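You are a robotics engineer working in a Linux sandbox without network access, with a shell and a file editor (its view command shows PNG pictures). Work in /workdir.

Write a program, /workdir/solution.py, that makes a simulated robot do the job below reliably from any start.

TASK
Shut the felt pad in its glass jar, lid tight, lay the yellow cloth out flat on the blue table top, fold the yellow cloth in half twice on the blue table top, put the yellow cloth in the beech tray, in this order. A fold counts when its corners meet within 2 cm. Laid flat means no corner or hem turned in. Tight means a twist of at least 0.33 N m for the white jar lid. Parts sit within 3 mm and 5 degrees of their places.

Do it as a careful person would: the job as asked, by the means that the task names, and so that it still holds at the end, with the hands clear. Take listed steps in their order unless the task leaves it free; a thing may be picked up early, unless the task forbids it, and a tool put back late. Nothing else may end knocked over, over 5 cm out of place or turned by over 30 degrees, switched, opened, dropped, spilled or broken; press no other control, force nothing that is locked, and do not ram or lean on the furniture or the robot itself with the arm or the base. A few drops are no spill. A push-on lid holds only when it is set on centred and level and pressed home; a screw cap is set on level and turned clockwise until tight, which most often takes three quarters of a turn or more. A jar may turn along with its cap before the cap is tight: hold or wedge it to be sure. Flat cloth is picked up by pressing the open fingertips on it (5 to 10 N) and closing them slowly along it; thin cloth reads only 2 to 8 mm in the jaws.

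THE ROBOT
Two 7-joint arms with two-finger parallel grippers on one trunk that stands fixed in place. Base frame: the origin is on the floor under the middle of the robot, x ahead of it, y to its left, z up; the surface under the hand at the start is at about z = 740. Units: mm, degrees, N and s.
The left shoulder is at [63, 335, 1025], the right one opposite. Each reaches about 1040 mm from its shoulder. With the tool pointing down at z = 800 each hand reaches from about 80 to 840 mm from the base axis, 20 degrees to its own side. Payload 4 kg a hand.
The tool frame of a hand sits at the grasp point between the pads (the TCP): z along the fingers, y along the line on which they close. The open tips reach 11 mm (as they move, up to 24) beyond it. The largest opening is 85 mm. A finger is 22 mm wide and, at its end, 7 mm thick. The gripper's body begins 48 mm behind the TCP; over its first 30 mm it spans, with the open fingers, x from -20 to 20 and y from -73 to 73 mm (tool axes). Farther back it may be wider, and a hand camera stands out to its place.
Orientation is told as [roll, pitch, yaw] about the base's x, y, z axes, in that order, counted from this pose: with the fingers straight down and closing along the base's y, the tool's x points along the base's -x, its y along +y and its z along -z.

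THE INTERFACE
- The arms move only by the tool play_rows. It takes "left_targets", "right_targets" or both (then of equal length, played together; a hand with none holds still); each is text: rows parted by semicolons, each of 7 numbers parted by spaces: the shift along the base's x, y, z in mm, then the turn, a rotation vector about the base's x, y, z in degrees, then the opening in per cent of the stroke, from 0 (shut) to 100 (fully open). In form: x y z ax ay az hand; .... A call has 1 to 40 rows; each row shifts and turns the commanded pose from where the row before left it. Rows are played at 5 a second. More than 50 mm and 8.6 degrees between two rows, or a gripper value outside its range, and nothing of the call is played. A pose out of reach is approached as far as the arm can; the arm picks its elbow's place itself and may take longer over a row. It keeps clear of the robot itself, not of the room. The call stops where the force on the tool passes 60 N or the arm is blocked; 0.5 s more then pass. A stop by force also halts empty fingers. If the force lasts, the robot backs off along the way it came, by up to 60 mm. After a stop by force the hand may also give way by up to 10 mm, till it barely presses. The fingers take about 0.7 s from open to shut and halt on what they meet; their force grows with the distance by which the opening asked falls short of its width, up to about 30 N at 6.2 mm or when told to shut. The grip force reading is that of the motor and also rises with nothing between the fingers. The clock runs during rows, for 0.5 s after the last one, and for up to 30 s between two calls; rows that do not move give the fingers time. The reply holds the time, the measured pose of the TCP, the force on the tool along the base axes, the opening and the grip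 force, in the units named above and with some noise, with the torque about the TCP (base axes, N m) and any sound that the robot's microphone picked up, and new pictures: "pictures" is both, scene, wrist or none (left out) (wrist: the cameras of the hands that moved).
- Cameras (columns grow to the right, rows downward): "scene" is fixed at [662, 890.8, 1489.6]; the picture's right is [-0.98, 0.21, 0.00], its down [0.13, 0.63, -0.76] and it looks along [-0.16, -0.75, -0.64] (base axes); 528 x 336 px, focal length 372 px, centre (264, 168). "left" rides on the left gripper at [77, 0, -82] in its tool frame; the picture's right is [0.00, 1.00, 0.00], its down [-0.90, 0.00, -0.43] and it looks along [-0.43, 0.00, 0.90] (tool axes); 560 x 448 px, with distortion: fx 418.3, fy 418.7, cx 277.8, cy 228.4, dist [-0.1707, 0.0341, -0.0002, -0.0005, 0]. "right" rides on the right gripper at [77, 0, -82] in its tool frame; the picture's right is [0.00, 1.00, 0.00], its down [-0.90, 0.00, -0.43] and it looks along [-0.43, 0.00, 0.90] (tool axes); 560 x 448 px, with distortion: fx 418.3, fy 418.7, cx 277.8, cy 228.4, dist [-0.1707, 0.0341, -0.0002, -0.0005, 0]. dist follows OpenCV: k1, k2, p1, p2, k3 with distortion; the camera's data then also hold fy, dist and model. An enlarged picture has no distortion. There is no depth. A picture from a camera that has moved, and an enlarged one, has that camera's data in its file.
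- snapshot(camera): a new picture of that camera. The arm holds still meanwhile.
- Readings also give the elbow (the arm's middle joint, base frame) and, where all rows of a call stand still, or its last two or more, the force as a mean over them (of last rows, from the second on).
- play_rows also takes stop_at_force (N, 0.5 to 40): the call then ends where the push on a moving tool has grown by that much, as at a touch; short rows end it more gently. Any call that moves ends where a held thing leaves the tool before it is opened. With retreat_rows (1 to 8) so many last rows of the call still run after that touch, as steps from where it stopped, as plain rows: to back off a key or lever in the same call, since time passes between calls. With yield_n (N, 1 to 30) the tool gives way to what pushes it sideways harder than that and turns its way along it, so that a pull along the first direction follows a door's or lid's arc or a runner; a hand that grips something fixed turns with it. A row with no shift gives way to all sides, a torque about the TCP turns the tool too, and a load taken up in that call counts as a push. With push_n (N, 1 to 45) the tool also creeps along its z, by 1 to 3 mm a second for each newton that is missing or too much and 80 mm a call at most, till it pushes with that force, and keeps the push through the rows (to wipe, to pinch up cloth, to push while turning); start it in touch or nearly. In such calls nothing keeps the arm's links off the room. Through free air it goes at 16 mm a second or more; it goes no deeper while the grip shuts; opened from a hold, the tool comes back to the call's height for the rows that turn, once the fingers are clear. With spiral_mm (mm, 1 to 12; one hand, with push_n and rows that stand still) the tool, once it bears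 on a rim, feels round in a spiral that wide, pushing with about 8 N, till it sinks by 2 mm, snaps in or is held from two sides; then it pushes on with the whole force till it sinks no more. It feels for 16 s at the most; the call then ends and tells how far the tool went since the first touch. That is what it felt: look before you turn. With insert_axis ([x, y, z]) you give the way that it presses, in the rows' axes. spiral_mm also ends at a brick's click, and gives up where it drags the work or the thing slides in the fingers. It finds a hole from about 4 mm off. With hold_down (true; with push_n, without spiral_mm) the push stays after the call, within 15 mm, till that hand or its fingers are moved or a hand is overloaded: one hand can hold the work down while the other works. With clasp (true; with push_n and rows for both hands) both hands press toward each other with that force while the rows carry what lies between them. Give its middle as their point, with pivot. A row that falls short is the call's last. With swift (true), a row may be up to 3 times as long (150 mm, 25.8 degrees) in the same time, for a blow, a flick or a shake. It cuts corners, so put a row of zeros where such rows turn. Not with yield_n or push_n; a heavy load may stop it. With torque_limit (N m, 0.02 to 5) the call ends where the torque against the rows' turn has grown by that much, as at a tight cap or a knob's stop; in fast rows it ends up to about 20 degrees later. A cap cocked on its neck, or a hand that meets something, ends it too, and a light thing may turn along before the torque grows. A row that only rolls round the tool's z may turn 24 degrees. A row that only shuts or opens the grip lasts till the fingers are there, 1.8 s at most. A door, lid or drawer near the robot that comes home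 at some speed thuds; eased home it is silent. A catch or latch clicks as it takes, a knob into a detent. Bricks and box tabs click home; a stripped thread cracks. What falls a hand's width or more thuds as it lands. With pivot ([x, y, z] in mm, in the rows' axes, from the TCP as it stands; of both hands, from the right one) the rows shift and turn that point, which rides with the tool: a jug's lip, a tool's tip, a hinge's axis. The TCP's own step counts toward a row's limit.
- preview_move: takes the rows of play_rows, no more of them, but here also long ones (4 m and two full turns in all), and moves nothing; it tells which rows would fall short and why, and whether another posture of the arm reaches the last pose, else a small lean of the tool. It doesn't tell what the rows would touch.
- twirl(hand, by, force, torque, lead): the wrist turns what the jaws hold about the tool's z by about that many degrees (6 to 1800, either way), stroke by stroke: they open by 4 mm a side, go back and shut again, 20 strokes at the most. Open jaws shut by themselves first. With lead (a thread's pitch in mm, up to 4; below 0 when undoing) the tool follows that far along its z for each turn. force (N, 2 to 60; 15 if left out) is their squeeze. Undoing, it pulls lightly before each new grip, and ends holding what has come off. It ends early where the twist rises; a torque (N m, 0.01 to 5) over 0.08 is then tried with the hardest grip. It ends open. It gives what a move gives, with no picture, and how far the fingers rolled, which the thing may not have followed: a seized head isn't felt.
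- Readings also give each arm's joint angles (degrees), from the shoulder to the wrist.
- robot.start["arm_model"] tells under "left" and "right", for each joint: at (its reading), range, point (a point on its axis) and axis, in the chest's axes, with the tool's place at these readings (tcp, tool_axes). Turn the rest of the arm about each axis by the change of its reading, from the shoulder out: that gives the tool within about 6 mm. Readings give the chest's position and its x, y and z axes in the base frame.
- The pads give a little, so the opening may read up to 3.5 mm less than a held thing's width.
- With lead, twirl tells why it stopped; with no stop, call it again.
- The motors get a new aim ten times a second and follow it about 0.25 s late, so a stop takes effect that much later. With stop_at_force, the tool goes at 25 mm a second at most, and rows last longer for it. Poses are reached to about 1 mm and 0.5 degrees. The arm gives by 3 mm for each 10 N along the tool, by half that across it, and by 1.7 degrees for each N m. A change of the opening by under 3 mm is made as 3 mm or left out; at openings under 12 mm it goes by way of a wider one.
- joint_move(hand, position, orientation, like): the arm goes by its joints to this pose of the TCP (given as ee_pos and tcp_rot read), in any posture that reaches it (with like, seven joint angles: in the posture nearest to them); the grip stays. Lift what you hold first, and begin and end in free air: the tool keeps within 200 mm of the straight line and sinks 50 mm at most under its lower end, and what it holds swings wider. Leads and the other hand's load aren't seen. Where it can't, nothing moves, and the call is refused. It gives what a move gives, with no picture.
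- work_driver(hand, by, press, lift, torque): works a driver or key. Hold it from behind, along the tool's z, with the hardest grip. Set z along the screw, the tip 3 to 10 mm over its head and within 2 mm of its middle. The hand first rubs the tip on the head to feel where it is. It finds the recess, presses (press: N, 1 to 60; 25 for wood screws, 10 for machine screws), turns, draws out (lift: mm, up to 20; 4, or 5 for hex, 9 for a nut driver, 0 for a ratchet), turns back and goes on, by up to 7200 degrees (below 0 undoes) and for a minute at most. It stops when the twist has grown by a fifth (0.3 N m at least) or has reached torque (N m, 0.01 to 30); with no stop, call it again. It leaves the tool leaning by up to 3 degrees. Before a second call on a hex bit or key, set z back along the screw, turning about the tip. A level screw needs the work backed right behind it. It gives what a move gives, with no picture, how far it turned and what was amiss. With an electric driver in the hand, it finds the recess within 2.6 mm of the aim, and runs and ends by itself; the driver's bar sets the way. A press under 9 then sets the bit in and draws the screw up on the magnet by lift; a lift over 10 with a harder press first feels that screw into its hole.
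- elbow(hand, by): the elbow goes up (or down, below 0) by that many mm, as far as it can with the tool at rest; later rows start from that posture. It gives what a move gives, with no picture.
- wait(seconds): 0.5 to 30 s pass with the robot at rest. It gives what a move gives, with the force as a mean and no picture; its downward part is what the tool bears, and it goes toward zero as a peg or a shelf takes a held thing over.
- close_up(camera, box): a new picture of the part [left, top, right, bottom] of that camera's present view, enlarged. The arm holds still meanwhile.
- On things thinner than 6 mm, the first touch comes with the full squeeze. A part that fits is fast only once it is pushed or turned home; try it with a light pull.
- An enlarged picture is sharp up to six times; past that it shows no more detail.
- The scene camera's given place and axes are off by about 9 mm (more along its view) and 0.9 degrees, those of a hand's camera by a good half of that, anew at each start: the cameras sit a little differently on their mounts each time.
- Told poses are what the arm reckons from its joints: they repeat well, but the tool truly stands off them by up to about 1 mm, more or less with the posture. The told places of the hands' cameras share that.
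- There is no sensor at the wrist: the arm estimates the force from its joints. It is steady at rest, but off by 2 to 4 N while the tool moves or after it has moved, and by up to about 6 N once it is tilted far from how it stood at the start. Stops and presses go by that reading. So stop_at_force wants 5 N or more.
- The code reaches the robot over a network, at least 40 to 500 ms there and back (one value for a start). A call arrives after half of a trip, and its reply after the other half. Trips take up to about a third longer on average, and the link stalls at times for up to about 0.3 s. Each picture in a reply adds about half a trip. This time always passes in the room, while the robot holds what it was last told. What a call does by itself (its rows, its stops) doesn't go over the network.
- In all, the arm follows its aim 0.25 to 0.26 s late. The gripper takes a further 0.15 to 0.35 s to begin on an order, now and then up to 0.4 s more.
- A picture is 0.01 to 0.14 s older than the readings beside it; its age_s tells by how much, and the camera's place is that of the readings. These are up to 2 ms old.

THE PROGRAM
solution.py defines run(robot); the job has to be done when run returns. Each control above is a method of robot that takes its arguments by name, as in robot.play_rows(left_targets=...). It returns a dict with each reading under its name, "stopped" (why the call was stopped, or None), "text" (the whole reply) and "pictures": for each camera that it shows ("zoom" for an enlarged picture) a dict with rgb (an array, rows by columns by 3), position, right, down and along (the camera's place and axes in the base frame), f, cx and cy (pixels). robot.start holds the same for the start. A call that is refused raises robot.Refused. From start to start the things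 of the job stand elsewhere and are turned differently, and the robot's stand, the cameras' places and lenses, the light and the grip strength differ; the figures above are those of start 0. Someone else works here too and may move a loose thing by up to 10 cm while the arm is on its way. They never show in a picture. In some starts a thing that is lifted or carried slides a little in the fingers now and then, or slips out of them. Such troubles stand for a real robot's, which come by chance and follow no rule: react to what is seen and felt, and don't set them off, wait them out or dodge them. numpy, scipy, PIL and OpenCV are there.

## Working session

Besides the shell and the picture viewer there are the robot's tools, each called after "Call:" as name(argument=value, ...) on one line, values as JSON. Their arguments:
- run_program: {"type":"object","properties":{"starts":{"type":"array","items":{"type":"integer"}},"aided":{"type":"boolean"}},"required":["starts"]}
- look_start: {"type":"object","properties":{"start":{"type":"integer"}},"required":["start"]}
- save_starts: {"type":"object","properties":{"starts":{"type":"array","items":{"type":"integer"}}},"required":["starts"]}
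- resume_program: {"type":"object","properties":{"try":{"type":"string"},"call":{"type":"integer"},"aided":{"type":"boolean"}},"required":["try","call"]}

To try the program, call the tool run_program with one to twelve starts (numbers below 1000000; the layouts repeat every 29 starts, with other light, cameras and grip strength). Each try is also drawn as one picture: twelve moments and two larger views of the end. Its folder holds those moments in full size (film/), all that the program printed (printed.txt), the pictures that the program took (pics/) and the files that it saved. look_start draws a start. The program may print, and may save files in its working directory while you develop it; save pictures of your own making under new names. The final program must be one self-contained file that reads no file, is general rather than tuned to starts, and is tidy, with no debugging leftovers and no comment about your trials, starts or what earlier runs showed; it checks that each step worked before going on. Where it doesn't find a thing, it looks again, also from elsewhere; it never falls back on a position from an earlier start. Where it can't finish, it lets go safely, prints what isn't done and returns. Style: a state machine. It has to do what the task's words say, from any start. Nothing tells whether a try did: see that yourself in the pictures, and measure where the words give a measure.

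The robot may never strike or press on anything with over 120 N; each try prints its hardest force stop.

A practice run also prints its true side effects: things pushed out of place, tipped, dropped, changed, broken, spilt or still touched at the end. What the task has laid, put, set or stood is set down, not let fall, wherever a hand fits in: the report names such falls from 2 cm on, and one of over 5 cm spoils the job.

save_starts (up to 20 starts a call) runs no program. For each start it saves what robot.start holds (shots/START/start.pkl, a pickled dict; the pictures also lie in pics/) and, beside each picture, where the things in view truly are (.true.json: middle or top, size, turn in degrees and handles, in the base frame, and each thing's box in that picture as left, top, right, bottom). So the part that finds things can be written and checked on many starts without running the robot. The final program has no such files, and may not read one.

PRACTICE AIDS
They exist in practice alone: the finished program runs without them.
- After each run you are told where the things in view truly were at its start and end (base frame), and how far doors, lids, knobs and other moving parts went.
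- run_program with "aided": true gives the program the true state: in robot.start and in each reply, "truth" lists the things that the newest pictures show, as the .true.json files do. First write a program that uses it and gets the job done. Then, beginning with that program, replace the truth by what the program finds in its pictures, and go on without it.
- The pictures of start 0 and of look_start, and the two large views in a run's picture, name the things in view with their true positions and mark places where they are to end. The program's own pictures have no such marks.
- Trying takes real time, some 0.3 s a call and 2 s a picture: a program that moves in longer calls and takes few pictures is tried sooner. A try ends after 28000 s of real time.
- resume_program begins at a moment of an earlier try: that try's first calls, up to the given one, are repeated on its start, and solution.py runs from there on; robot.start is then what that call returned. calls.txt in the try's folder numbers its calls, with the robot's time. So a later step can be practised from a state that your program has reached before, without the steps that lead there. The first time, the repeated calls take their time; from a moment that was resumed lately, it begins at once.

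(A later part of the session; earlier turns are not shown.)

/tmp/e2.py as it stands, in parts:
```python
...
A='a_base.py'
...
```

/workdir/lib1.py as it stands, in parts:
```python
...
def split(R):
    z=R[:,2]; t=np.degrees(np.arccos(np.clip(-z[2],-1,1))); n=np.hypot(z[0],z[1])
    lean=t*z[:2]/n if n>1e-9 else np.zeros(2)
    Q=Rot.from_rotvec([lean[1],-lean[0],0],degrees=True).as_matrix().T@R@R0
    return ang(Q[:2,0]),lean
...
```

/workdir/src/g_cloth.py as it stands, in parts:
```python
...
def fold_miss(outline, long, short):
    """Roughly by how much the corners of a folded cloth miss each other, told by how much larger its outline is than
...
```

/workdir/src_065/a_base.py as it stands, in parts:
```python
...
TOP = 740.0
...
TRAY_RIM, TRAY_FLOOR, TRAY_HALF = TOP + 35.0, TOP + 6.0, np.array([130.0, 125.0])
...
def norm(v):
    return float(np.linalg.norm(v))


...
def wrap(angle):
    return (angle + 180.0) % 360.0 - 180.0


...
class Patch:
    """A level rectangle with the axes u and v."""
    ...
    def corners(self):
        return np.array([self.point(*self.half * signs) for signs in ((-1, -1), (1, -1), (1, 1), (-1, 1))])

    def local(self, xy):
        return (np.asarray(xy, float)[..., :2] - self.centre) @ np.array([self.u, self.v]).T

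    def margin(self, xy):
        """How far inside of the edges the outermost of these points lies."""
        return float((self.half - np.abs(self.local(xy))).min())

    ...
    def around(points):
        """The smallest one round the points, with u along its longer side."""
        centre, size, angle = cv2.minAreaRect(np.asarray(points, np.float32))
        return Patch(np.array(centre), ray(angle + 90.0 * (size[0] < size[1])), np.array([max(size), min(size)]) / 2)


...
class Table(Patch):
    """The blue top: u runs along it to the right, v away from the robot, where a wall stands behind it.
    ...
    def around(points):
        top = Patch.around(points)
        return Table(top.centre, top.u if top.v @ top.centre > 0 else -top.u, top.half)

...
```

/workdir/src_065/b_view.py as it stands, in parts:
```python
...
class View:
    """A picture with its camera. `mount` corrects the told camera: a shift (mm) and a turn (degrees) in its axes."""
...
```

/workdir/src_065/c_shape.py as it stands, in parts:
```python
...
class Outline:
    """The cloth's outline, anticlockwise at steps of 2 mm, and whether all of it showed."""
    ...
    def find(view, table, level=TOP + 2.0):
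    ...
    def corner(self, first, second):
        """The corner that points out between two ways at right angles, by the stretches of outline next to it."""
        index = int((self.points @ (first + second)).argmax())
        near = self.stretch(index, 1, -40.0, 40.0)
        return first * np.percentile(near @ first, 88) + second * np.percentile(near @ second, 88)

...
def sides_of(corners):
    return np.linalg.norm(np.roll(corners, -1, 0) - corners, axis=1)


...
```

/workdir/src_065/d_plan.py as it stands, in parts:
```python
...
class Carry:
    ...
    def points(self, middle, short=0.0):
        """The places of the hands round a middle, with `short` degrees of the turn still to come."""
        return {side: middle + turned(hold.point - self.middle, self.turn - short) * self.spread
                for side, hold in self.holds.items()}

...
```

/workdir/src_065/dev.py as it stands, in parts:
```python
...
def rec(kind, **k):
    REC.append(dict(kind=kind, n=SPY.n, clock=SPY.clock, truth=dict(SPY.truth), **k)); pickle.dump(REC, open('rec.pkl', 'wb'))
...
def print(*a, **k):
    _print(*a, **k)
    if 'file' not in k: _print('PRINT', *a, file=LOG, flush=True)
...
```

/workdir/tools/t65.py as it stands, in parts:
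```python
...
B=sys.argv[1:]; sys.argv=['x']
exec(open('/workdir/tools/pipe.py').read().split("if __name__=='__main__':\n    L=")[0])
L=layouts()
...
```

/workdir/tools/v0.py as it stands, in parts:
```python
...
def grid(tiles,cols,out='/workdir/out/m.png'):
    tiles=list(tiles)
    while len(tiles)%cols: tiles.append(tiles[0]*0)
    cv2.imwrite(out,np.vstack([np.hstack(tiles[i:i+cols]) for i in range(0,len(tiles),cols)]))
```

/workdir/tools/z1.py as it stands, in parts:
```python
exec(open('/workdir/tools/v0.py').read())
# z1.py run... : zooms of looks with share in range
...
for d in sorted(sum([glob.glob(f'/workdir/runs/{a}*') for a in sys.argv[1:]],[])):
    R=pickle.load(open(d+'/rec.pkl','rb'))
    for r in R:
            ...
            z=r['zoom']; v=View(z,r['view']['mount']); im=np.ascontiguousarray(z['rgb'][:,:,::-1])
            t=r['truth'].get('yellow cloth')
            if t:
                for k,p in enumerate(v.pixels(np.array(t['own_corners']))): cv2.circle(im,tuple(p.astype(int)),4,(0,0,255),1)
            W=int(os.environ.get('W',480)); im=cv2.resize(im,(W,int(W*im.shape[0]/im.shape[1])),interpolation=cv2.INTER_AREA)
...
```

View /workdir/out/m.png

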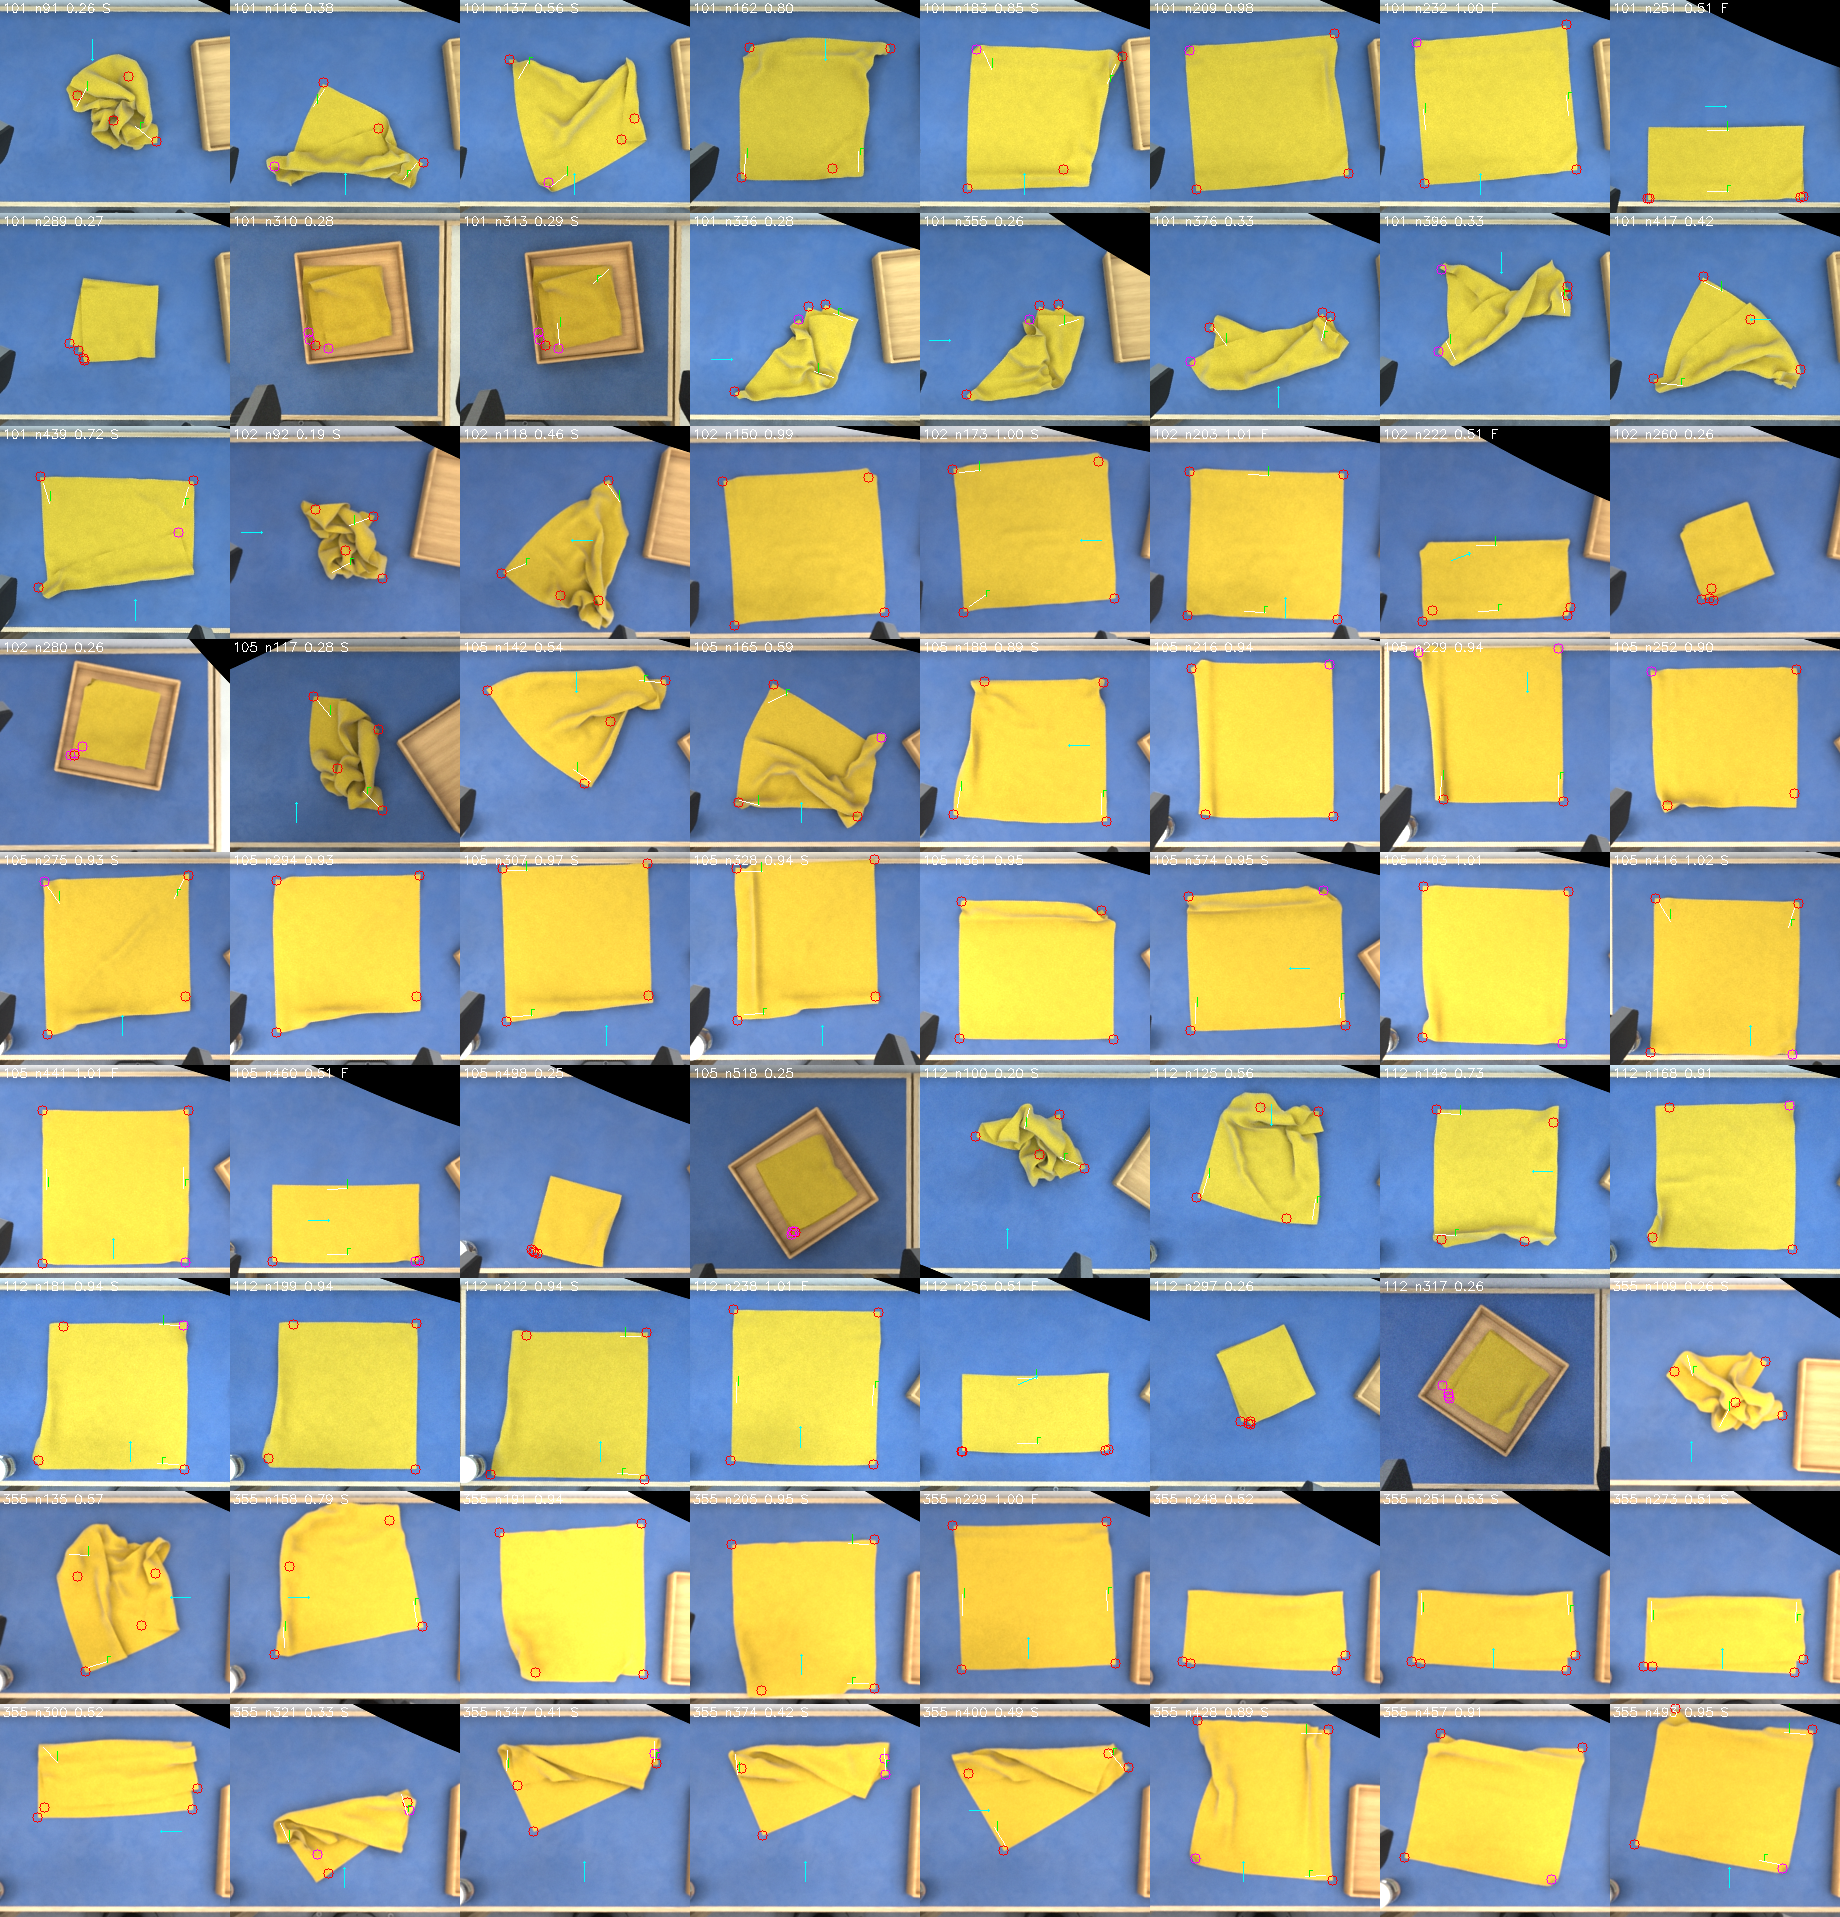

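```bash
cd /workdir && awk '/^\[19[0-9]\]/,/^\[272\]/' runs/062_start97/log.txt | sed -E 's/Mz[-0-9.]+ //g; s/ +/ /g' | cut -c1-210 | awk '!/PREVIEW/ || n++%6==0' | head -60; ls runs/062_start97; sed -n '200,204p' runs/062_start97/calls.txt | cut -c1-300
```

```text
[190] 489.3s 4r follow<stretch |l [ 525.4 564.4 1143.8] h-14 l[ 3 12] F[0.3 0.5 0.3] gap 2.3/28 |r [ 368.4 374.7 1126.8] h126 l[-24 40] F[ 2.2 -3.3 -1.6] gap 2.1/28
 ! right hand out of reach, approached as far as the arm can: row 4 (row 4: joint 4 at its end (1 is at the shoulder); short by 3.0 mm and 4.0 degrees)
[191] 491.2s 16r stretch<lay_down {'stop_at_force': 5.0} |l [ 536. 573.7 1142.8] h-14 l[ 2 11] F[-2. -2.5 -1.1] gap 2.3/29 |r [ 360.7 363.4 1127.1] h125 l[-25 40] F[ 5.5 -0.8 -2.7] gap 2.1/29
 ! stopped in row 6 (left hand): the force on the tool changed by as much as was asked; the commanded pose now lies on the row's line, as far along as the tool got
 STRETCH 243 -> 268
[192] 493.7s 9r follow<lay_down |l [ 670.7 556.3 1143.5] h-14 l[15 9] F[ 0.1 -1.8 -0.3] gap 2.3/29 |r [ 477.4 349.6 1136.2] h126 l[39 28] F[ 2.2 3.4 -1. ] gap 2.1/29
[193] 495.1s wait lay_down<spread_out {'seconds': 0.8}
[194] 499.9s 17r follow<lay_down |l [435.6 797.5 798.9] h-14 l[0 0] F[-1.3 -0.8 0.3] gap 2.3/29 |r [252.2 582.1 779. ] h126 l[ 1 60] F[ 2.6 -1.1 -2.4] gap 2.1/29
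[195] 502.4s 4r follow<lay_down |l [418.8 811.9 768.6] h-14 l[0 0] F[ 0.6 -0.2 -0.4] gap 2.3/29 |r [242.4 597.3 766.9] h126 l[-16 63] F[ 1.4 -3.4 -0.7] gap 2.1/30
[196] 503.9s 4r release<lay_down {'push_n': 4.0} |l [419.1 812.4 766. ] h-14 l[0 0] F[-0.5 -1. 4.6] gap 2.3/29 |r [242.9 598. 765.4] h126 l[-16 63] F[ 0.9 -5.2 3.7] gap 2.1/29
[197] 506.1s 8r release<lay_down {'push_n': 4.0} |l [425.3 835.9 761.6] h-14 l[ 0 -1] F[-0.2 -2.2 4. ] gap 50.7/1 |r [220.7 587.7 764. ] h126 l[-15 63] F[ 1.2 -1.4 3.4] gap 52.0/0
[198] 507.5s 3r release<lay_down |l [425.3 835.9 829.4] h-14 l[0 0] F[0.5 0.9 1.4] gap 49.9/0 |r [220.8 585.6 826.2] h126 l[-15 63] F[ 1.4 -2.2 -2.6] gap 50.4/0
STATE flatten n=198 t=507.5 real=724
[200] 514.5s 31r travel<look {'pictures': 'wrist'} |l [ 323.7 556.2 1244.9] h40 l[21 18] F[ 0.4 -0.7 -0.8] gap 85.3/0 |r [ 416.2 -499.7 1060.8] h-25 l[0 0] F[ 1.2 -0.3 -2.7] gap 85.3/0
 LOOK share 0.672 whole True flat False sides [351. 345. 258. 266.] miss None TRUE open 0.67 top 774.0 q [[422, 855, 742], [227, 577, 741], [370, 470, 743], [531, 538, 741]] sides [339, 178, 174, 335] diag 388,
[201] Nones close_up _look<flatten {'camera': 'left', 'box': [138, 63, 406, 349]}
[203] 520.1s 10r retire<rehearse |l [ 104.4 723. 1060.1] h84 l[0 0] F[0.3 0.8 0.2] gap 85.3/0
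[204] PREVIEW rehearse<pick right : row 14, 19 (row 14: joint 7 at its end (1 is at the shoulder); short by 7.0 mm and 2.0 degrees)
[211] PREVIEW rehearse<pick right : row 10, 11, 12, 13, 14, 15, 16, 17, 18, 19, 20 (row 10: joint 7 at its end (1 is at the shoulder); short by 50.0 mm and 17.0 degrees)
[217] PREVIEW rehearse<pick right : row 10, 11, 12, 13, 14, 15, 16, 17, 18, 19, 20 (row 10: joint 7 at its end (1 is at the shoulder); short by 50.0 mm and 17.0 degrees)
[223] PREVIEW rehearse<pick right : row 10, 11, 12, 13, 14, 15, 16, 17, 18, 19 (row 10: joint 7 at its end (1 is at the shoulder); short by 50.0 mm and 17.0 degrees)
[229] PREVIEW rehearse<pick right : row 10, 11, 12, 13, 14, 15, 16, 17, 18, 19, 20, 21 (row 10: joint 7 at its end (1 is at the shoulder); short by 51.0 mm and 16.0 degrees)
[235] PREVIEW rehearse<pick right : row 10, 11, 12, 13, 14, 15, 16, 17, 18, 19 (row 10: joint 7 at its end (1 is at the shoulder); short by 51.0 mm and 16.0 degrees)
[241] PREVIEW rehearse<pick right : row 10, 11, 12, 13, 14, 15, 16, 17, 18, 19, 20, 21, 22 (row 10: joint 7 at its end (1 is at the shoulder); short by 51.0 mm and 16.0 degrees)
 PLAN fold False span 137->0.0 cost 172 turn -73 way -180 edge [ 35 -91] l[-247 -133] cl71 tilt0 r[-117 -173] cl71 tilt48
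[247] 540.5s 26r travel<set_on |l [268.5 573.3 831.6] h116 l[0 0] F[ 0.2 0.1 -0.4] gap 49.9/0 |r [336.2 447.7 832.9] h116 l[-21 43] F[ 1.3 -2.3 -2.3] gap 50.4/0
[248] 541.6s 2r set_on<pinch |l [267.7 574.6 773.4] h116 l[0 0] F[-0.3 0.4 0.5] gap 49.9/0 |r [336.2 447.2 775.8] h116 l[-21 43] F[-1.4 -4.3 -1.3] gap 50.4/0
[249] 544.3s 9r press<gather {'push_n': 8.0} |l [267.3 575.1 762.4] h116 l[0 0] F[-0.5 0.7 7.4] gap 50.7/1 |r [337.2 448.6 764.2] h116 l[-21 44] F[ 0. -5.1 7.3] gap 50.7/1
[250] 546.6s 8r gather<pinch {'push_n': 9.0} |l [283.2 581.9 766.1] h116 l[0 0] F[-2.5 -0.6 8.6] gap 14.0/1 |r [351.9 455.6 766.7] h117 l[-22 44] F[-2.5 -4.6 9.1] gap 14.3/1
[251] 553.2s 6r clamp<pinch |l [283.9 582.5 767.7] h116 l[0 0] F[-0.2 0.1 -0.7] gap 3.1/28 |r [352.5 455.2 767. ] h116 l[-22 44] F[-0.7 -3.8 4.3] gap 2.1/29
[252] 556.2s 14r follow<lay_down |l [ 432.8 556.3 1134.9] h64 l[0 0] F[ 0.9 0. -0.3] gap 3.1/29 |r [ 374.1 420.5 1128.9] h64 l[21 42] F[-0.4 0.2 -1.8] gap 0.0/24
 ! stopped in row 11 (right hand): the held thing left the tool; the commanded pose is now the measured one
[253] 558.0s 4r follow<lay_down |l [ 489.5 530.7 1143.6] h43 l[0 0] F[-0.3 0.4 0.1] gap 3.1/28 |r [ 388.1 423. 1143.4] h44 l[27 42] F[ 1.4 -0.9 -1.8] gap 0.0/24
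[254] 559.5s 4r follow<lay_down |l [ 576.5 448.3 1145. ] h43 l[0 0] F[0.8 0.4 0.1] gap 3.1/29 |r [ 473.3 343.7 1144.8] h43 l[35 33] F[-0.2 1.5 -2.8] gap 0.0/23
[255] 560.9s wait lay_down<spread_out {'seconds': 0.8}
[256] 565.5s 17r follow<lay_down |l [356.7 666.2 798.1] h44 l[0 0] F[1.6 0.1 0.5] gap 3.1/29 |r [269.1 554.1 797. ] h43 l[ 2 51] F[-0.8 -2.9 -1.6] gap 0.0/23
[257] 566.7s 3r follow<lay_down |l [342.6 680.6 769. ] h43 l[0 0] F[ 0.4 -0.3 -0.4] gap 3.1/29 |r [253. 568.9 770. ] h43 l[ 2 51] F[ 1.7 -2. -2.4] gap 0.0/23
[258] 568.2s 4r release<lay_down {'push_n': 4.0} |l [342.9 680.4 766.4] h43 l[0 0] F[-0.5 -1.6 5.8] gap 3.1/29 |r [252.5 569.8 763.5] h43 l[ 2 51] F[ 1.1 -4.5 2.2] gap 0.0/23
[259] 570.4s 8r release<lay_down {'push_n': 4.0} |l [325.4 698.6 761.9] h43 l[0 0] F[ 0. -0.7 4.1] gap 50.7/1 |r [241.3 589.4 764.6] h43 l[ 2 51] F[ 3.5 -3.6 3. ] gap 52.8/0
[260] 572.4s 3r release<lay_down |l [325.4 698.1 828.2] h43 l[0 0] F[0.2 0.5 0. ] gap 50.4/0 |r [235.5 589.8 827.9] h43 l[ 2 51] F[-1. -2.3 -2. ] gap 50.4/0
STATE flatten n=260 t=572.4 real=954
[266] 575.7s 10r retire<travel |l [ 104.9 722.3 1060.2] h84 l[0 0] F[ 0.5 0.4 -0.1] gap 85.3/0
[267] PREVIEW retire<travel right : row 1 (row 1: joint 7 at its end (1 is at the shoulder); short by 31.0 mm and 0.0 degrees)
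[268] 590.3s joint_move swing<retire |r [ 416.5 -499.8 1059.8] h-25 l[0 0] F[-0.8 1.2 -0.7] gap 50.4/0
[270] 594.2s 12r travel<look {'pictures': 'wrist'} |l [ 284.3 482. 1246.7] h34 l[23 15] F[ 0.5 -0.4 -0.8] gap 85.3/0
 LOOK share 0.357 whole True flat False sides [330. 181. 219. 193.] miss None TRUE open 0.36 top 782.0 q [[594, 533, 741], [459, 614, 746], [281, 575, 741], [420, 488, 742]] sides [157, 182, 163, 179] diag 315,
[271] Nones close_up _look<flatten {'camera': 'left', 'box': [130, 45, 379, 259]}
[273] 598.5s 10r retire<rehearse |l [ 104. 722.9 1059.5] h84 l[0 0] F[ 1.2 0.1 -0.5] gap 85.3/0
 PLAN fold False span 138->370.0 cost 142 turn 27 way 0 edge [-328 0] l[-53 40] cl-175 tilt0 r[-116 -81] cl41 tilt48
[278] 608.3s 34r travel<set_on |l [560.1 557.1 833.3] h-130 l[0 0] F[-0.7 -0.4 -0.1] gap 50.4/0 |r [396.6 520.5 831.7] h86 l[ 3 48] F[ 1. -1. -1.] gap 50.4/0
[279] 609.4s 2r set_on<pinch |l [559.4 558.8 774.5] h-130 l[0 0] F[0. 0.5 0.9] gap 50.4/0 |r [394.6 521. 774.9] h86 l[ 3 48] F[ 0.2 -0.7 -1.1] gap 50.4/0
[280] 611.8s 9r press<gather {'push_n': 8.0} |l [559.1 558.5 762.7] h-130 l[0 0] F[-2.1 -1.5 8.1] gap 50.7/2 |r [395.4 522. 763.8] h86 l[ 4 49] F[-0.5 -2. 7.4] gap 50.7/1
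[281] 614.1s 8r gather<pinch {'push_n': 9.0} |l [546.4 570.8 766.4] h-130 l[0 0] F[-0.6 -0.8 9.7] gap 13.3/2 |r [412.6 520.9 766.2] h86 l[ 4 49] F[-2.6 -3.5 9.2] gap 12.5/0
[282] 620.7s 6r clamp<pinch |l [545.8 570.8 766.8] h-130 l[0 0] F[-0.3 0.6 2.3] gap 2.9/7 |r [415.3 519.7 766. ] h86 l[ 4 49] F[ 1.5 -0.5 4.5] gap 2.3/6
[283] 623.1s 4r squeeze<clamp |l [545.3 569.8 766.9] h-130 l[0 0] F[-0.4 0.9 1. ] gap 2.1/28 |r [414.8 519.5 766.1] h86 l[ 4 49] F[ 1.2 -1.2 3.9] gap 2.1/29
[284] 626.3s 12r follow<lay_down |l [ 489.1 531.6 1143.6] h-102 l[0 0] F[ 0.3 1. -1.5] gap 2.1/28 |r [ 385.3 417.5 1134.2] h113 l[ 3 53] F[-0.3 -3. -3.1] gap 2.1/29
[285] 628.2s 4r follow<stretch |l [ 485.5 533.2 1143.6] h-102 l[12 -2] F[ 1.3 0. -1.3] gap 2.1/29 |r [ 393.1 422.2 1141.1] h113 l[-13 47] F[ 0.2 -2.2 -1.1] gap 2.1/28
 ! right hand out of reach, approached as far as the arm can: row 4 (row 4: joint 4 at its end (1 is at the shoulder); short by 6.0 mm and 6.0 degrees)
[286] 632.4s 29r stretch<lay_down {'stop_at_force': 5.0} |l [ 529.5 575.4 1143.4] h-102 l[11 -3] F[-1.6 -2.3 -0.1] gap 2.1/29 |r [ 352.7 378. 1142.4] h113 l[-16 45] F[ 3.7 -0.9 -1.6] gap 2.1/29
 ! stopped in row 18 (left hand): the force on the tool changed by as much as was asked; the commanded pose now lies on the row's line, as far along as the tool got
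calls.txt
film
film.png
log.txt
pics
printed.txt
rec.pkl
solution.py
states.pkl
200 514.5 s play_rows
201 514.9 s close_up
202 517.4 s preview_move
203 520.1 s play_rows
204 520.3 s preview_move
```

```bash
cd /workdir && cat > tools/ver0.py <<'E'
# collect folded looks with zoom outlines
exec(open('/workdir/tools/v0.py').read())
D=[]
for d in sorted(glob.glob('/workdir/runs/0*')):
    if not os.path.exists(d+'/rec.pkl'): continue
    try: R=pickle.load(open(d+'/rec.pkl','rb'))
    except Exception: continue
    last=None
    for r in R:
        if r['kind']=='plan': last=r
        if r['kind']!='look' or 'zoom' not in r or not r.get('size') or not r['truth'].get('yellow cloth'): continue
        if last is not None and not last['fold']: continue
        T=Table(*r['top']); z=r['zoom']; v=View(z,r['view']['mount'],r['view']['cast']); q=np.array(r['truth']['yellow cloth']['own_corners'])
        O0=Outline(r['points']); tray=Patch(*r['tray'],TRAY_HALF) if 'tray' in r else None
        intray=bool(tray and tray.margin(O0.middle)>0); quarter=r['size'][0]<250
        O=Outline.find(v,T,(TRAY_FLOOR if intray else TOP)+(5. if quarter else 3.))
        if O is None: continue
        D.append(dict(run=d.split('/')[-1],n=r['n'],points=O.points,points0=r['points'],q=q,size=r['size'],crease=r['crease'],quarter=quarter,intray=intray))
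pickle.dump(D,open('/workdir/out/ver.pkl','wb'))
print(len(D),sum(d['quarter'] for d in D),sum(d['intray'] for d in D))
E
time python tools/ver0.py
```

```text
Traceback (most recent call last):
  File "/workdir/tools/ver0.py", line 18, in <module>
    D.append(dict(run=d.split('/')[-1],n=r['n'],points=O.points,points0=r['points'],q=q,size=r['size'],crease=r['crease'],quarter=quarter,intray=intray))
                                                                                                              ~^^^^^^^^^^
KeyError: 'crease'

real	0m0.525s
user	0m0.549s
sys	0m0.103s
```

```bash
cd /workdir && sed -i "s/crease=r\['crease'\]/crease=r.get('crease')/" tools/ver0.py && time python tools/ver0.py && cat > tools/ver1.py <<'E'
exec(open('/workdir/tools/v0.py').read())
D=pickle.load(open('/workdir/out/ver.pkl','rb'))
def spread(d):
    q=d['q']; M=cdist(q,q)
    if d['quarter']: return M.max()
    return min(max(M[0,1],M[2,3]),max(M[0,3],M[1,2]))
def tips(P,k=3,least=33.):
    b,a=P-np.roll(P,k,0),np.roll(P,-k,0)-P
    t=wrap(np.degrees(np.arctan2(a[:,1],a[:,0])-np.arctan2(b[:,1],b[:,0])))
    return np.flatnonzero((t>least)&(t==ndimage.maximum_filter1d(t,7,mode='wrap')))
if __name__=='__main__':
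  Q=int(sys.argv[1]); tiles=[]
  S=sorted([d for d in D if d['quarter']==Q and 10<spread(d)<60],key=spread)
  print(len(S))
  for d in S[::max(1,len(S)//60)][:70]:
    O=Outline(d['points']); q=d['q']; B=Patch.around(O.points); W=170
    if Q: c=q[:,:2].mean(0)
    else:
        M=cdist(q,q); prs=min([[(0,1),(2,3)],[(0,3),(1,2)]],key=lambda p:max(M[p[0]],M[p[1]])); pr=max(prs,key=lambda p:M[p]); c=q[list(pr),:2].mean(0)
    s=np.sign(B.local(c)); sc=1.4
    px=lambda p:tuple((np.array([W*.62,W*.62])+(B.local(p)-B.local(c))*s*sc).astype(int))
    im=np.full((W,W,3),255,np.uint8); cv2.polylines(im,[np.array([px(p) for p in O.points])],True,(0,0,0),1)
    for p in q: cv2.circle(im,px(p),3,(0,0,255),1)
    for i in tips(O.points): cv2.circle(im,px(O.points[i]),2,(0,160,0),-1)
    cv2.putText(im,f"{d['run'][:3]}/{d['run'].split('start')[1]} {spread(d):.0f} {'T' if d['intray'] else ''}",(2,W-4),0,0.42,(200,0,0),1)
    cv2.putText(im,f"{2*B.half[0]:.0f}x{2*B.half[1]:.0f} {d['size'][0]:.0f}x{d['size'][1]:.0f}",(2,12),0,0.4,(200,0,0),1)
    cv2.rectangle(im,(0,0),(W-1,W-1),(200,200,200)); tiles.append(im)
  grid(tiles,10)
E
python tools/ver1.py 1
```

```text
169 88 26
52
real	0m17.717s
user	0m12.884s
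sys	0m1.960s
```

View /workdir/out/m.png

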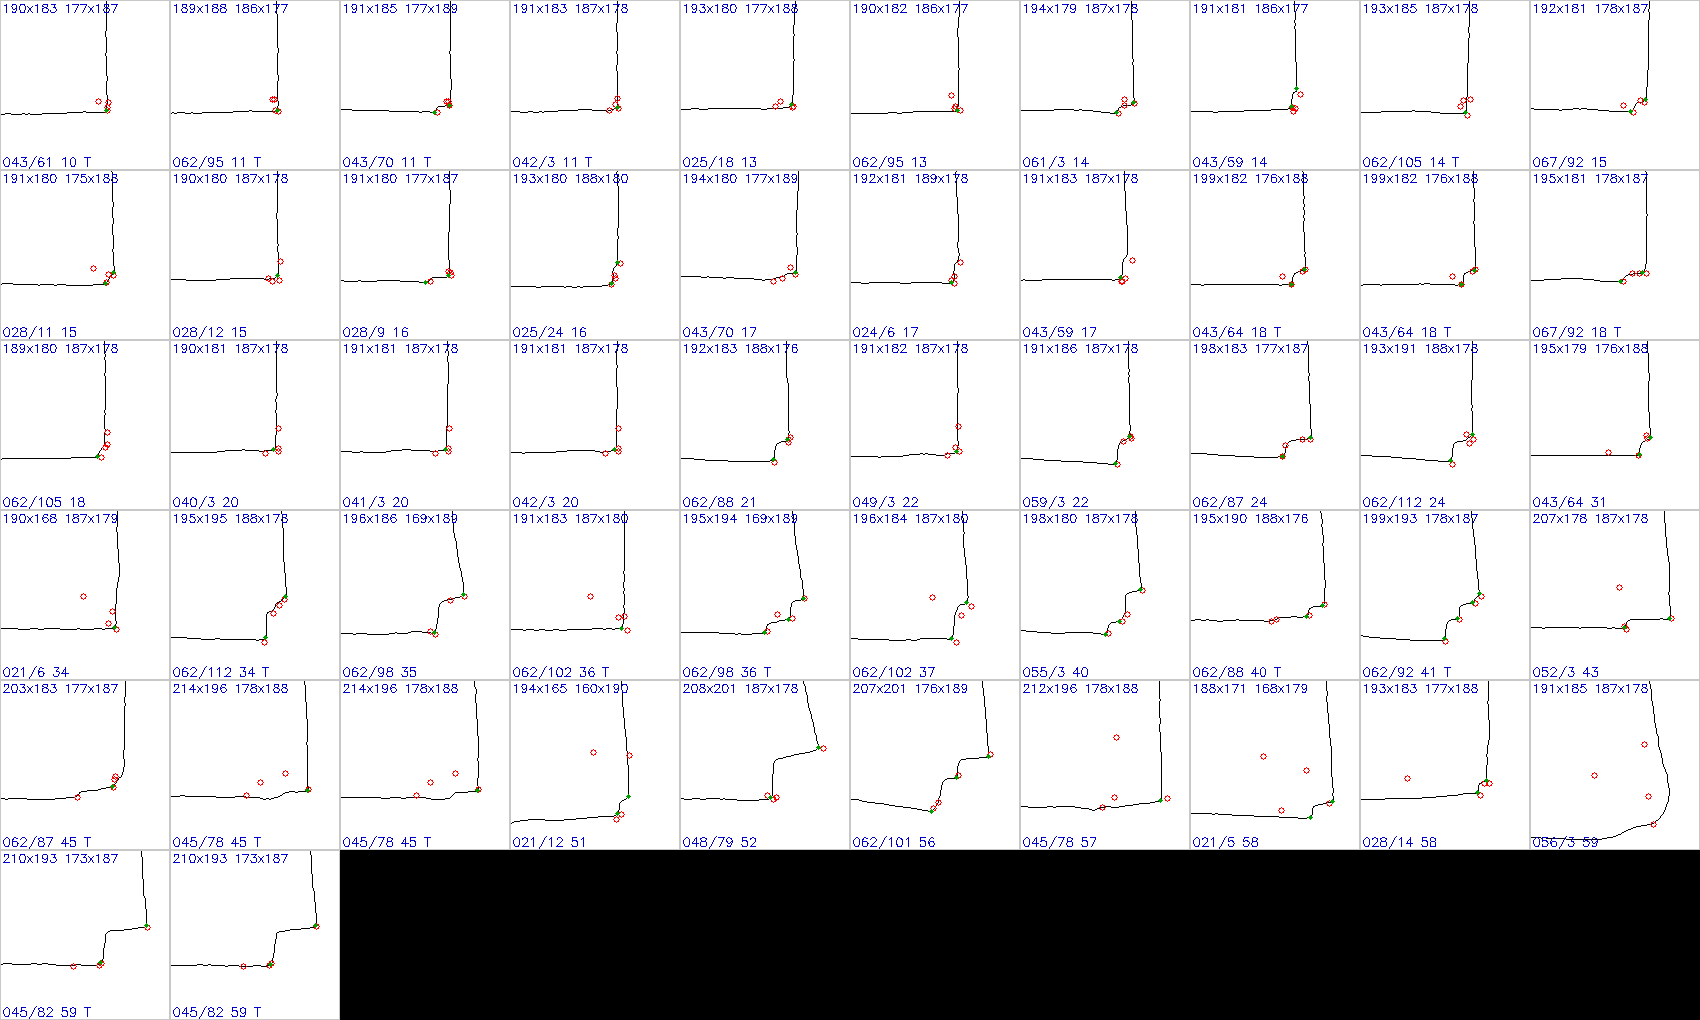

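```bash
cd /workdir && cat > tools/ver2.py <<'E'
import sys; A=sys.argv; sys.argv=['x']; __name__='x'
exec(open('/workdir/tools/ver1.py').read())
def stairs(O,corner,reach=70.,k=3,least=24.):
    T=O.points[tips(O.points,k,least)]; T=T[np.linalg.norm(T-corner,axis=1)<reach]
    return T if len(T) else corner[None]
Q=int(A[1]); seen=set()
for d in sorted([d for d in D if d['quarter']==Q and spread(d)<60],key=spread):
    O=Outline(d['points']); C=O.corners(); q=d['q']; key=tuple(q.ravel())
    if key in seen: continue
    seen.add(key)
    if Q:
        k=cdist(C,q[:,:2].mean(0)[None]).argmin(); T=stairs(O,C[k]); t=cdist(T,T).max()
        a,b=sorted([cdist(T,C[[k-1]]).max(),cdist(T,C[[k-3]]).max()]); dg=cdist(T,C[[k-2]]).max()
        print(f"{d['run']:13s} {'T' if d['intray'] else ' '} true {spread(d):3.0f} tips {t:3.0f} n{len(T)} a {a:4.0f} b {b:4.0f} diag {dg:4.0f} share {O.share:.3f} size {np.round(d['size'])} old {fold_miss(Outline(d['points0']),*d['size']) if 0 else 0}")
    else:
        ts=[cdist(*[stairs(O,c)]*2).max() for c in C]; s=sides_of(C)
        print(f"{d['run']:13s} true {spread(d):3.0f} tips {np.round(ts)} sides {s.round()} size {np.round(d['size'])} share {O.share:.3f}")
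E
python tools/ver2.py 1; python tools/ver2.py 0
```

```text
043_start59   T true   8 tips   0 n1 a  179 b  184 diag  255 share 0.254 size [186. 177.] old 0
043_start59   T true   9 tips  11 n2 a  182 b  189 diag  256 share 0.260 size [187. 178.] old 0
043_start61   T true  10 tips   0 n1 a  180 b  188 diag  258 share 0.259 size [177. 187.] old 0
062_start95   T true  11 tips   0 n1 a  185 b  187 diag  261 share 0.261 size [186. 177.] old 0
043_start70   T true  11 tips  12 n2 a  185 b  190 diag  257 share 0.259 size [177. 189.] old 0
042_start3    T true  11 tips   0 n1 a  179 b  191 diag  253 share 0.255 size [187. 178.] old 0
025_start18     true  13 tips   0 n1 a  176 b  189 diag  255 share 0.259 size [177. 188.] old 0
062_start95     true  13 tips   0 n1 a  177 b  187 diag  257 share 0.254 size [186. 177.] old 0
061_start3      true  14 tips  14 n2 a  177 b  193 diag  256 share 0.253 size [187. 178.] old 0
043_start59     true  14 tips  13 n2 a  177 b  191 diag  254 share 0.258 size [186. 177.] old 0
062_start105  T true  14 tips   0 n1 a  183 b  189 diag  256 share 0.252 size [187. 178.] old 0
067_start92     true  15 tips  13 n2 a  180 b  188 diag  253 share 0.254 size [178. 187.] old 0
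028_start11     true  15 tips  10 n2 a  176 b  190 diag  256 share 0.254 size [175. 188.] old 0
028_start12     true  15 tips   0 n1 a  176 b  187 diag  256 share 0.256 size [187. 178.] old 0
028_start9      true  16 tips  17 n2 a  181 b  189 diag  255 share 0.257 size [177. 187.] old 0
025_start24     true  16 tips  15 n2 a  177 b  193 diag  255 share 0.258 size [188. 180.] old 0
043_start70     true  17 tips   0 n1 a  175 b  191 diag  255 share 0.257 size [177. 189.] old 0
024_start6      true  17 tips  19 n2 a  180 b  192 diag  257 share 0.258 size [189. 178.] old 0
043_start59     true  17 tips  17 n2 a  181 b  191 diag  255 share 0.259 size [187. 178.] old 0
043_start64   T true  18 tips  14 n2 a  181 b  198 diag  253 share 0.261 size [176. 188.] old 0
067_start92   T true  18 tips  17 n2 a  180 b  191 diag  253 share 0.252 size [178. 187.] old 0
062_start105    true  18 tips  10 n2 a  175 b  188 diag  254 share 0.249 size [187. 178.] old 0
040_start3      true  20 tips   0 n1 a  178 b  188 diag  255 share 0.257 size [187. 178.] old 0
062_start88     true  21 tips  17 n2 a  181 b  188 diag  256 share 0.256 size [188. 176.] old 0
049_start3      true  22 tips   0 n1 a  178 b  190 diag  254 share 0.256 size [187. 178.] old 0
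059_start3      true  22 tips  22 n2 a  186 b  190 diag  255 share 0.253 size [187. 178.] old 0
062_start87     true  24 tips  24 n2 a  183 b  197 diag  259 share 0.263 size [177. 187.] old 0
062_start112    true  24 tips  24 n2 a  190 b  192 diag  256 share 0.263 size [188. 178.] old 0
043_start64     true  31 tips  14 n2 a  178 b  195 diag  253 share 0.257 size [176. 188.] old 0
021_start6      true  34 tips   0 n1 a  167 b  184 diag  246 share 0.233 size [187. 179.] old 0
062_start112  T true  34 tips  33 n2 a  192 b  197 diag  258 share 0.263 size [188. 178.] old 0
062_start98     true  35 tips  34 n2 a  185 b  197 diag  249 share 0.256 size [169. 189.] old 0
062_start102  T true  36 tips   0 n1 a  178 b  188 diag  259 share 0.259 size [187. 180.] old 0
062_start98   T true  36 tips  37 n3 a  193 b  196 diag  253 share 0.263 size [169. 189.] old 0
062_start102    true  37 tips  28 n2 a  183 b  194 diag  259 share 0.262 size [187. 180.] old 0
055_start3      true  40 tips  41 n3 a  180 b  198 diag  245 share 0.247 size [187. 178.] old 0
062_start88   T true  40 tips  14 n2 a  186 b  193 diag  260 share 0.264 size [188. 176.] old 0
062_start92   T true  41 tips  41 n4 a  193 b  200 diag  250 share 0.264 size [178. 187.] old 0
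052_start3      true  43 tips  33 n2 a  163 b  207 diag  259 share 0.251 size [187. 178.] old 0
062_start87   T true  45 tips  37 n3 a  184 b  200 diag  245 share 0.264 size [177. 187.] old 0
045_start78   T true  45 tips   0 n1 a  177 b  184 diag  259 share 0.274 size [178. 188.] old 0
021_start12     true  51 tips  15 n2 a  156 b  195 diag  242 share 0.233 size [160. 190.] old 0
048_start79     true  52 tips  49 n2 a  196 b  211 diag  254 share 0.271 size [187. 178.] old 0
062_start101    true  56 tips  56 n3 a  203 b  206 diag  257 share 0.276 size [176. 189.] old 0
045_start78     true  57 tips  49 n2 a  200 b  211 diag  256 share 0.273 size [178. 188.] old 0
021_start5      true  58 tips  19 n2 a  166 b  187 diag  243 share 0.232 size [168. 179.] old 0
028_start14     true  58 tips  10 n2 a  177 b  190 diag  254 share 0.262 size [177. 188.] old 0
056_start3      true  59 tips   0 n1 a  165 b  181 diag  239 share 0.237 size [187. 178.] old 0
045_start82   T true  59 tips  42 n2 a  191 b  210 diag  252 share 0.276 size [173. 187.] old 0
062_start87   true   3 tips [0. 0. 0. 0.] sides [376. 178. 375. 177.] size [373. 176.] share 0.507
025_start18   true   4 tips [0. 0. 0. 0.] sides [376. 177. 375. 176.] size [376. 177.] share 0.508
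048_start79   true   5 tips [0. 0. 0. 0.] sides [354. 186. 358. 187.] size [356. 187.] share 0.506
028_start3    true   5 tips [0. 0. 0. 0.] sides [355. 187. 360. 188.] size [352. 186.] share 0.509
062_start92   true   5 tips [0. 0. 0. 0.] sides [376. 178. 373. 180.] size [369. 177.] share 0.506
062_start95   true   5 tips [0. 0. 0. 0.] sides [354. 186. 356. 185.] size [350. 186.] share 0.505
028_start12   true   6 tips [0. 0. 0. 0.] sides [357. 188. 355. 187.] size [352. 186.] share 0.505
062_start88   true   6 tips [0. 0. 0. 0.] sides [351. 189. 354. 188.] size [346. 188.] share 0.504
024_start6    true   6 tips [0. 0. 0. 0.] sides [353. 190. 357. 186.] size [353. 188.] share 0.509
028_start14   true   6 tips [0. 0. 0. 0.] sides [377. 177. 376. 177.] size [376. 173.] share 0.508
043_start59   true   6 tips [0. 0. 0. 0.] sides [358. 186. 356. 189.] size [354. 185.] share 0.510
043_start61   true   6 tips [0. 0. 0. 0.] sides [356. 185. 355. 188.] size [354. 186.] share 0.507
045_start78   true   6 tips [0. 0. 0. 0.] sides [375. 178. 379. 178.] size [375. 176.] share 0.508
028_start2    true   7 tips [0. 0. 0. 0.] sides [354. 187. 355. 186.] size [355. 186.] share 0.506
062_start112  true   7 tips [0. 0. 0. 0.] sides [355. 187. 356. 190.] size [354. 185.] share 0.509
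048_start71   true   8 tips [0. 0. 0. 0.] sides [357. 187. 358. 188.] size [355. 188.] share 0.510
028_start3    true   8 tips [0. 0. 0. 0.] sides [377. 177. 378. 176.] size [373. 177.] share 0.508
028_start17   true   8 tips [ 0.  0. 10.  0.] sides [376. 178. 379. 177.] size [376. 175.] share 0.511
062_start101  true   9 tips [0. 0. 0. 0.] sides [378. 177. 379. 176.] size [373. 175.] share 0.510
054_start3    true   9 tips [ 0.  0.  0. 24.] sides [351. 188. 342. 188.] size [352. 186.] share 0.496
043_start59   true   9 tips [0. 0. 0. 0.] sides [358. 185. 354. 189.] size [355. 187.] share 0.507
028_start9    true  10 tips [0. 0. 0. 0.] sides [374. 177. 375. 179.] size [375. 176.] share 0.506
028_start6    true  10 tips [0. 0. 0. 0.] sides [357. 185. 361. 185.] size [354. 187.] share 0.510
028_start1    true  10 tips [ 0.  0.  0. 10.] sides [358. 187. 356. 189.] size [353. 186.] share 0.510
025_start24   true  11 tips [0. 0. 0. 0.] sides [359. 185. 360. 189.] size [356. 187.] share 0.510
043_start61   true  12 tips [0. 0. 0. 0.] sides [378. 178. 373. 176.] size [374. 175.] share 0.505
043_start70   true  12 tips [ 0.  0. 13.  0.] sides [379. 178. 377. 177.] size [371. 176.] share 0.508
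028_start11   true  14 tips [ 0.  0.  0. 15.] sides [376. 174. 377. 177.] size [374. 175.] share 0.506
043_start64   true  14 tips [0. 0. 0. 0.] sides [375. 176. 376. 176.] size [377. 176.] share 0.506
028_start6    true  14 tips [0. 0. 0. 0.] sides [377. 176. 377. 177.] size [373. 176.] share 0.506
062_start105  true  16 tips [ 0.  0.  0. 10.] sides [357. 187. 359. 186.] size [354. 187.] share 0.510
062_start98   true  17 tips [ 0.  0. 18.  0.] sides [382. 163. 378. 175.] size [373. 174.] share 0.495
043_start66   true  19 tips [ 0.  0. 15.  0.] sides [358. 189. 359. 187.] size [353. 187.] share 0.516
058_start3    true  22 tips [ 0.  0. 23. 18.] sides [324. 188. 326. 190.] size [352. 186.] share 0.460
045_start82   true  23 tips [0. 0. 0. 0.] sides [372. 176. 378. 171.] size [375. 174.] share 0.502
048_start78   true  30 tips [ 0.  0.  0. 15.] sides [380. 176. 377. 176.] size [374. 176.] share 0.507
048_start81   true  31 tips [ 0.  0.  0. 31.] sides [378. 189. 376. 189.] size [377. 167.] share 0.554
062_start102  true  35 tips [ 0. 31.  0.  0.] sides [362. 188. 360. 186.] size [356. 186.] share 0.511
048_start84   true  36 tips [ 0.  0. 37.  0.] sides [357. 202. 355. 202.] size [358. 177.] share 0.552
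021_start5    true  36 tips [0. 0. 0. 0.] sides [357. 168. 357. 168.] size [354. 187.] share 0.457
048_start72   true  37 tips [ 0.  0.  0. 66.] sides [355. 183. 352. 201.] size [353. 177.] share 0.521
048_start85   true  38 tips [ 0.  0. 13. 34.] sides [378. 177. 378. 189.] size [375. 171.] share 0.526
028_start22   true  39 tips [0. 0. 0. 0.] sides [358. 196. 353. 200.] size [352. 186.] share 0.535
021_start6    true  41 tips [0. 0. 0. 0.] sides [360. 187. 353. 186.] size [355. 188.] share 0.509
062_start355  true  42 tips [ 0.  0. 23. 40.] sides [376. 178. 376. 192.] size [375. 174.] share 0.526
021_start3    true  50 tips [ 0.  0. 65.  0.] sides [377. 155. 373. 159.] size [372. 177.] share 0.454
021_start12   true  51 tips [ 0.  0. 63. 47.] sides [380. 160. 376. 159.] size [372. 177.] share 0.461
```

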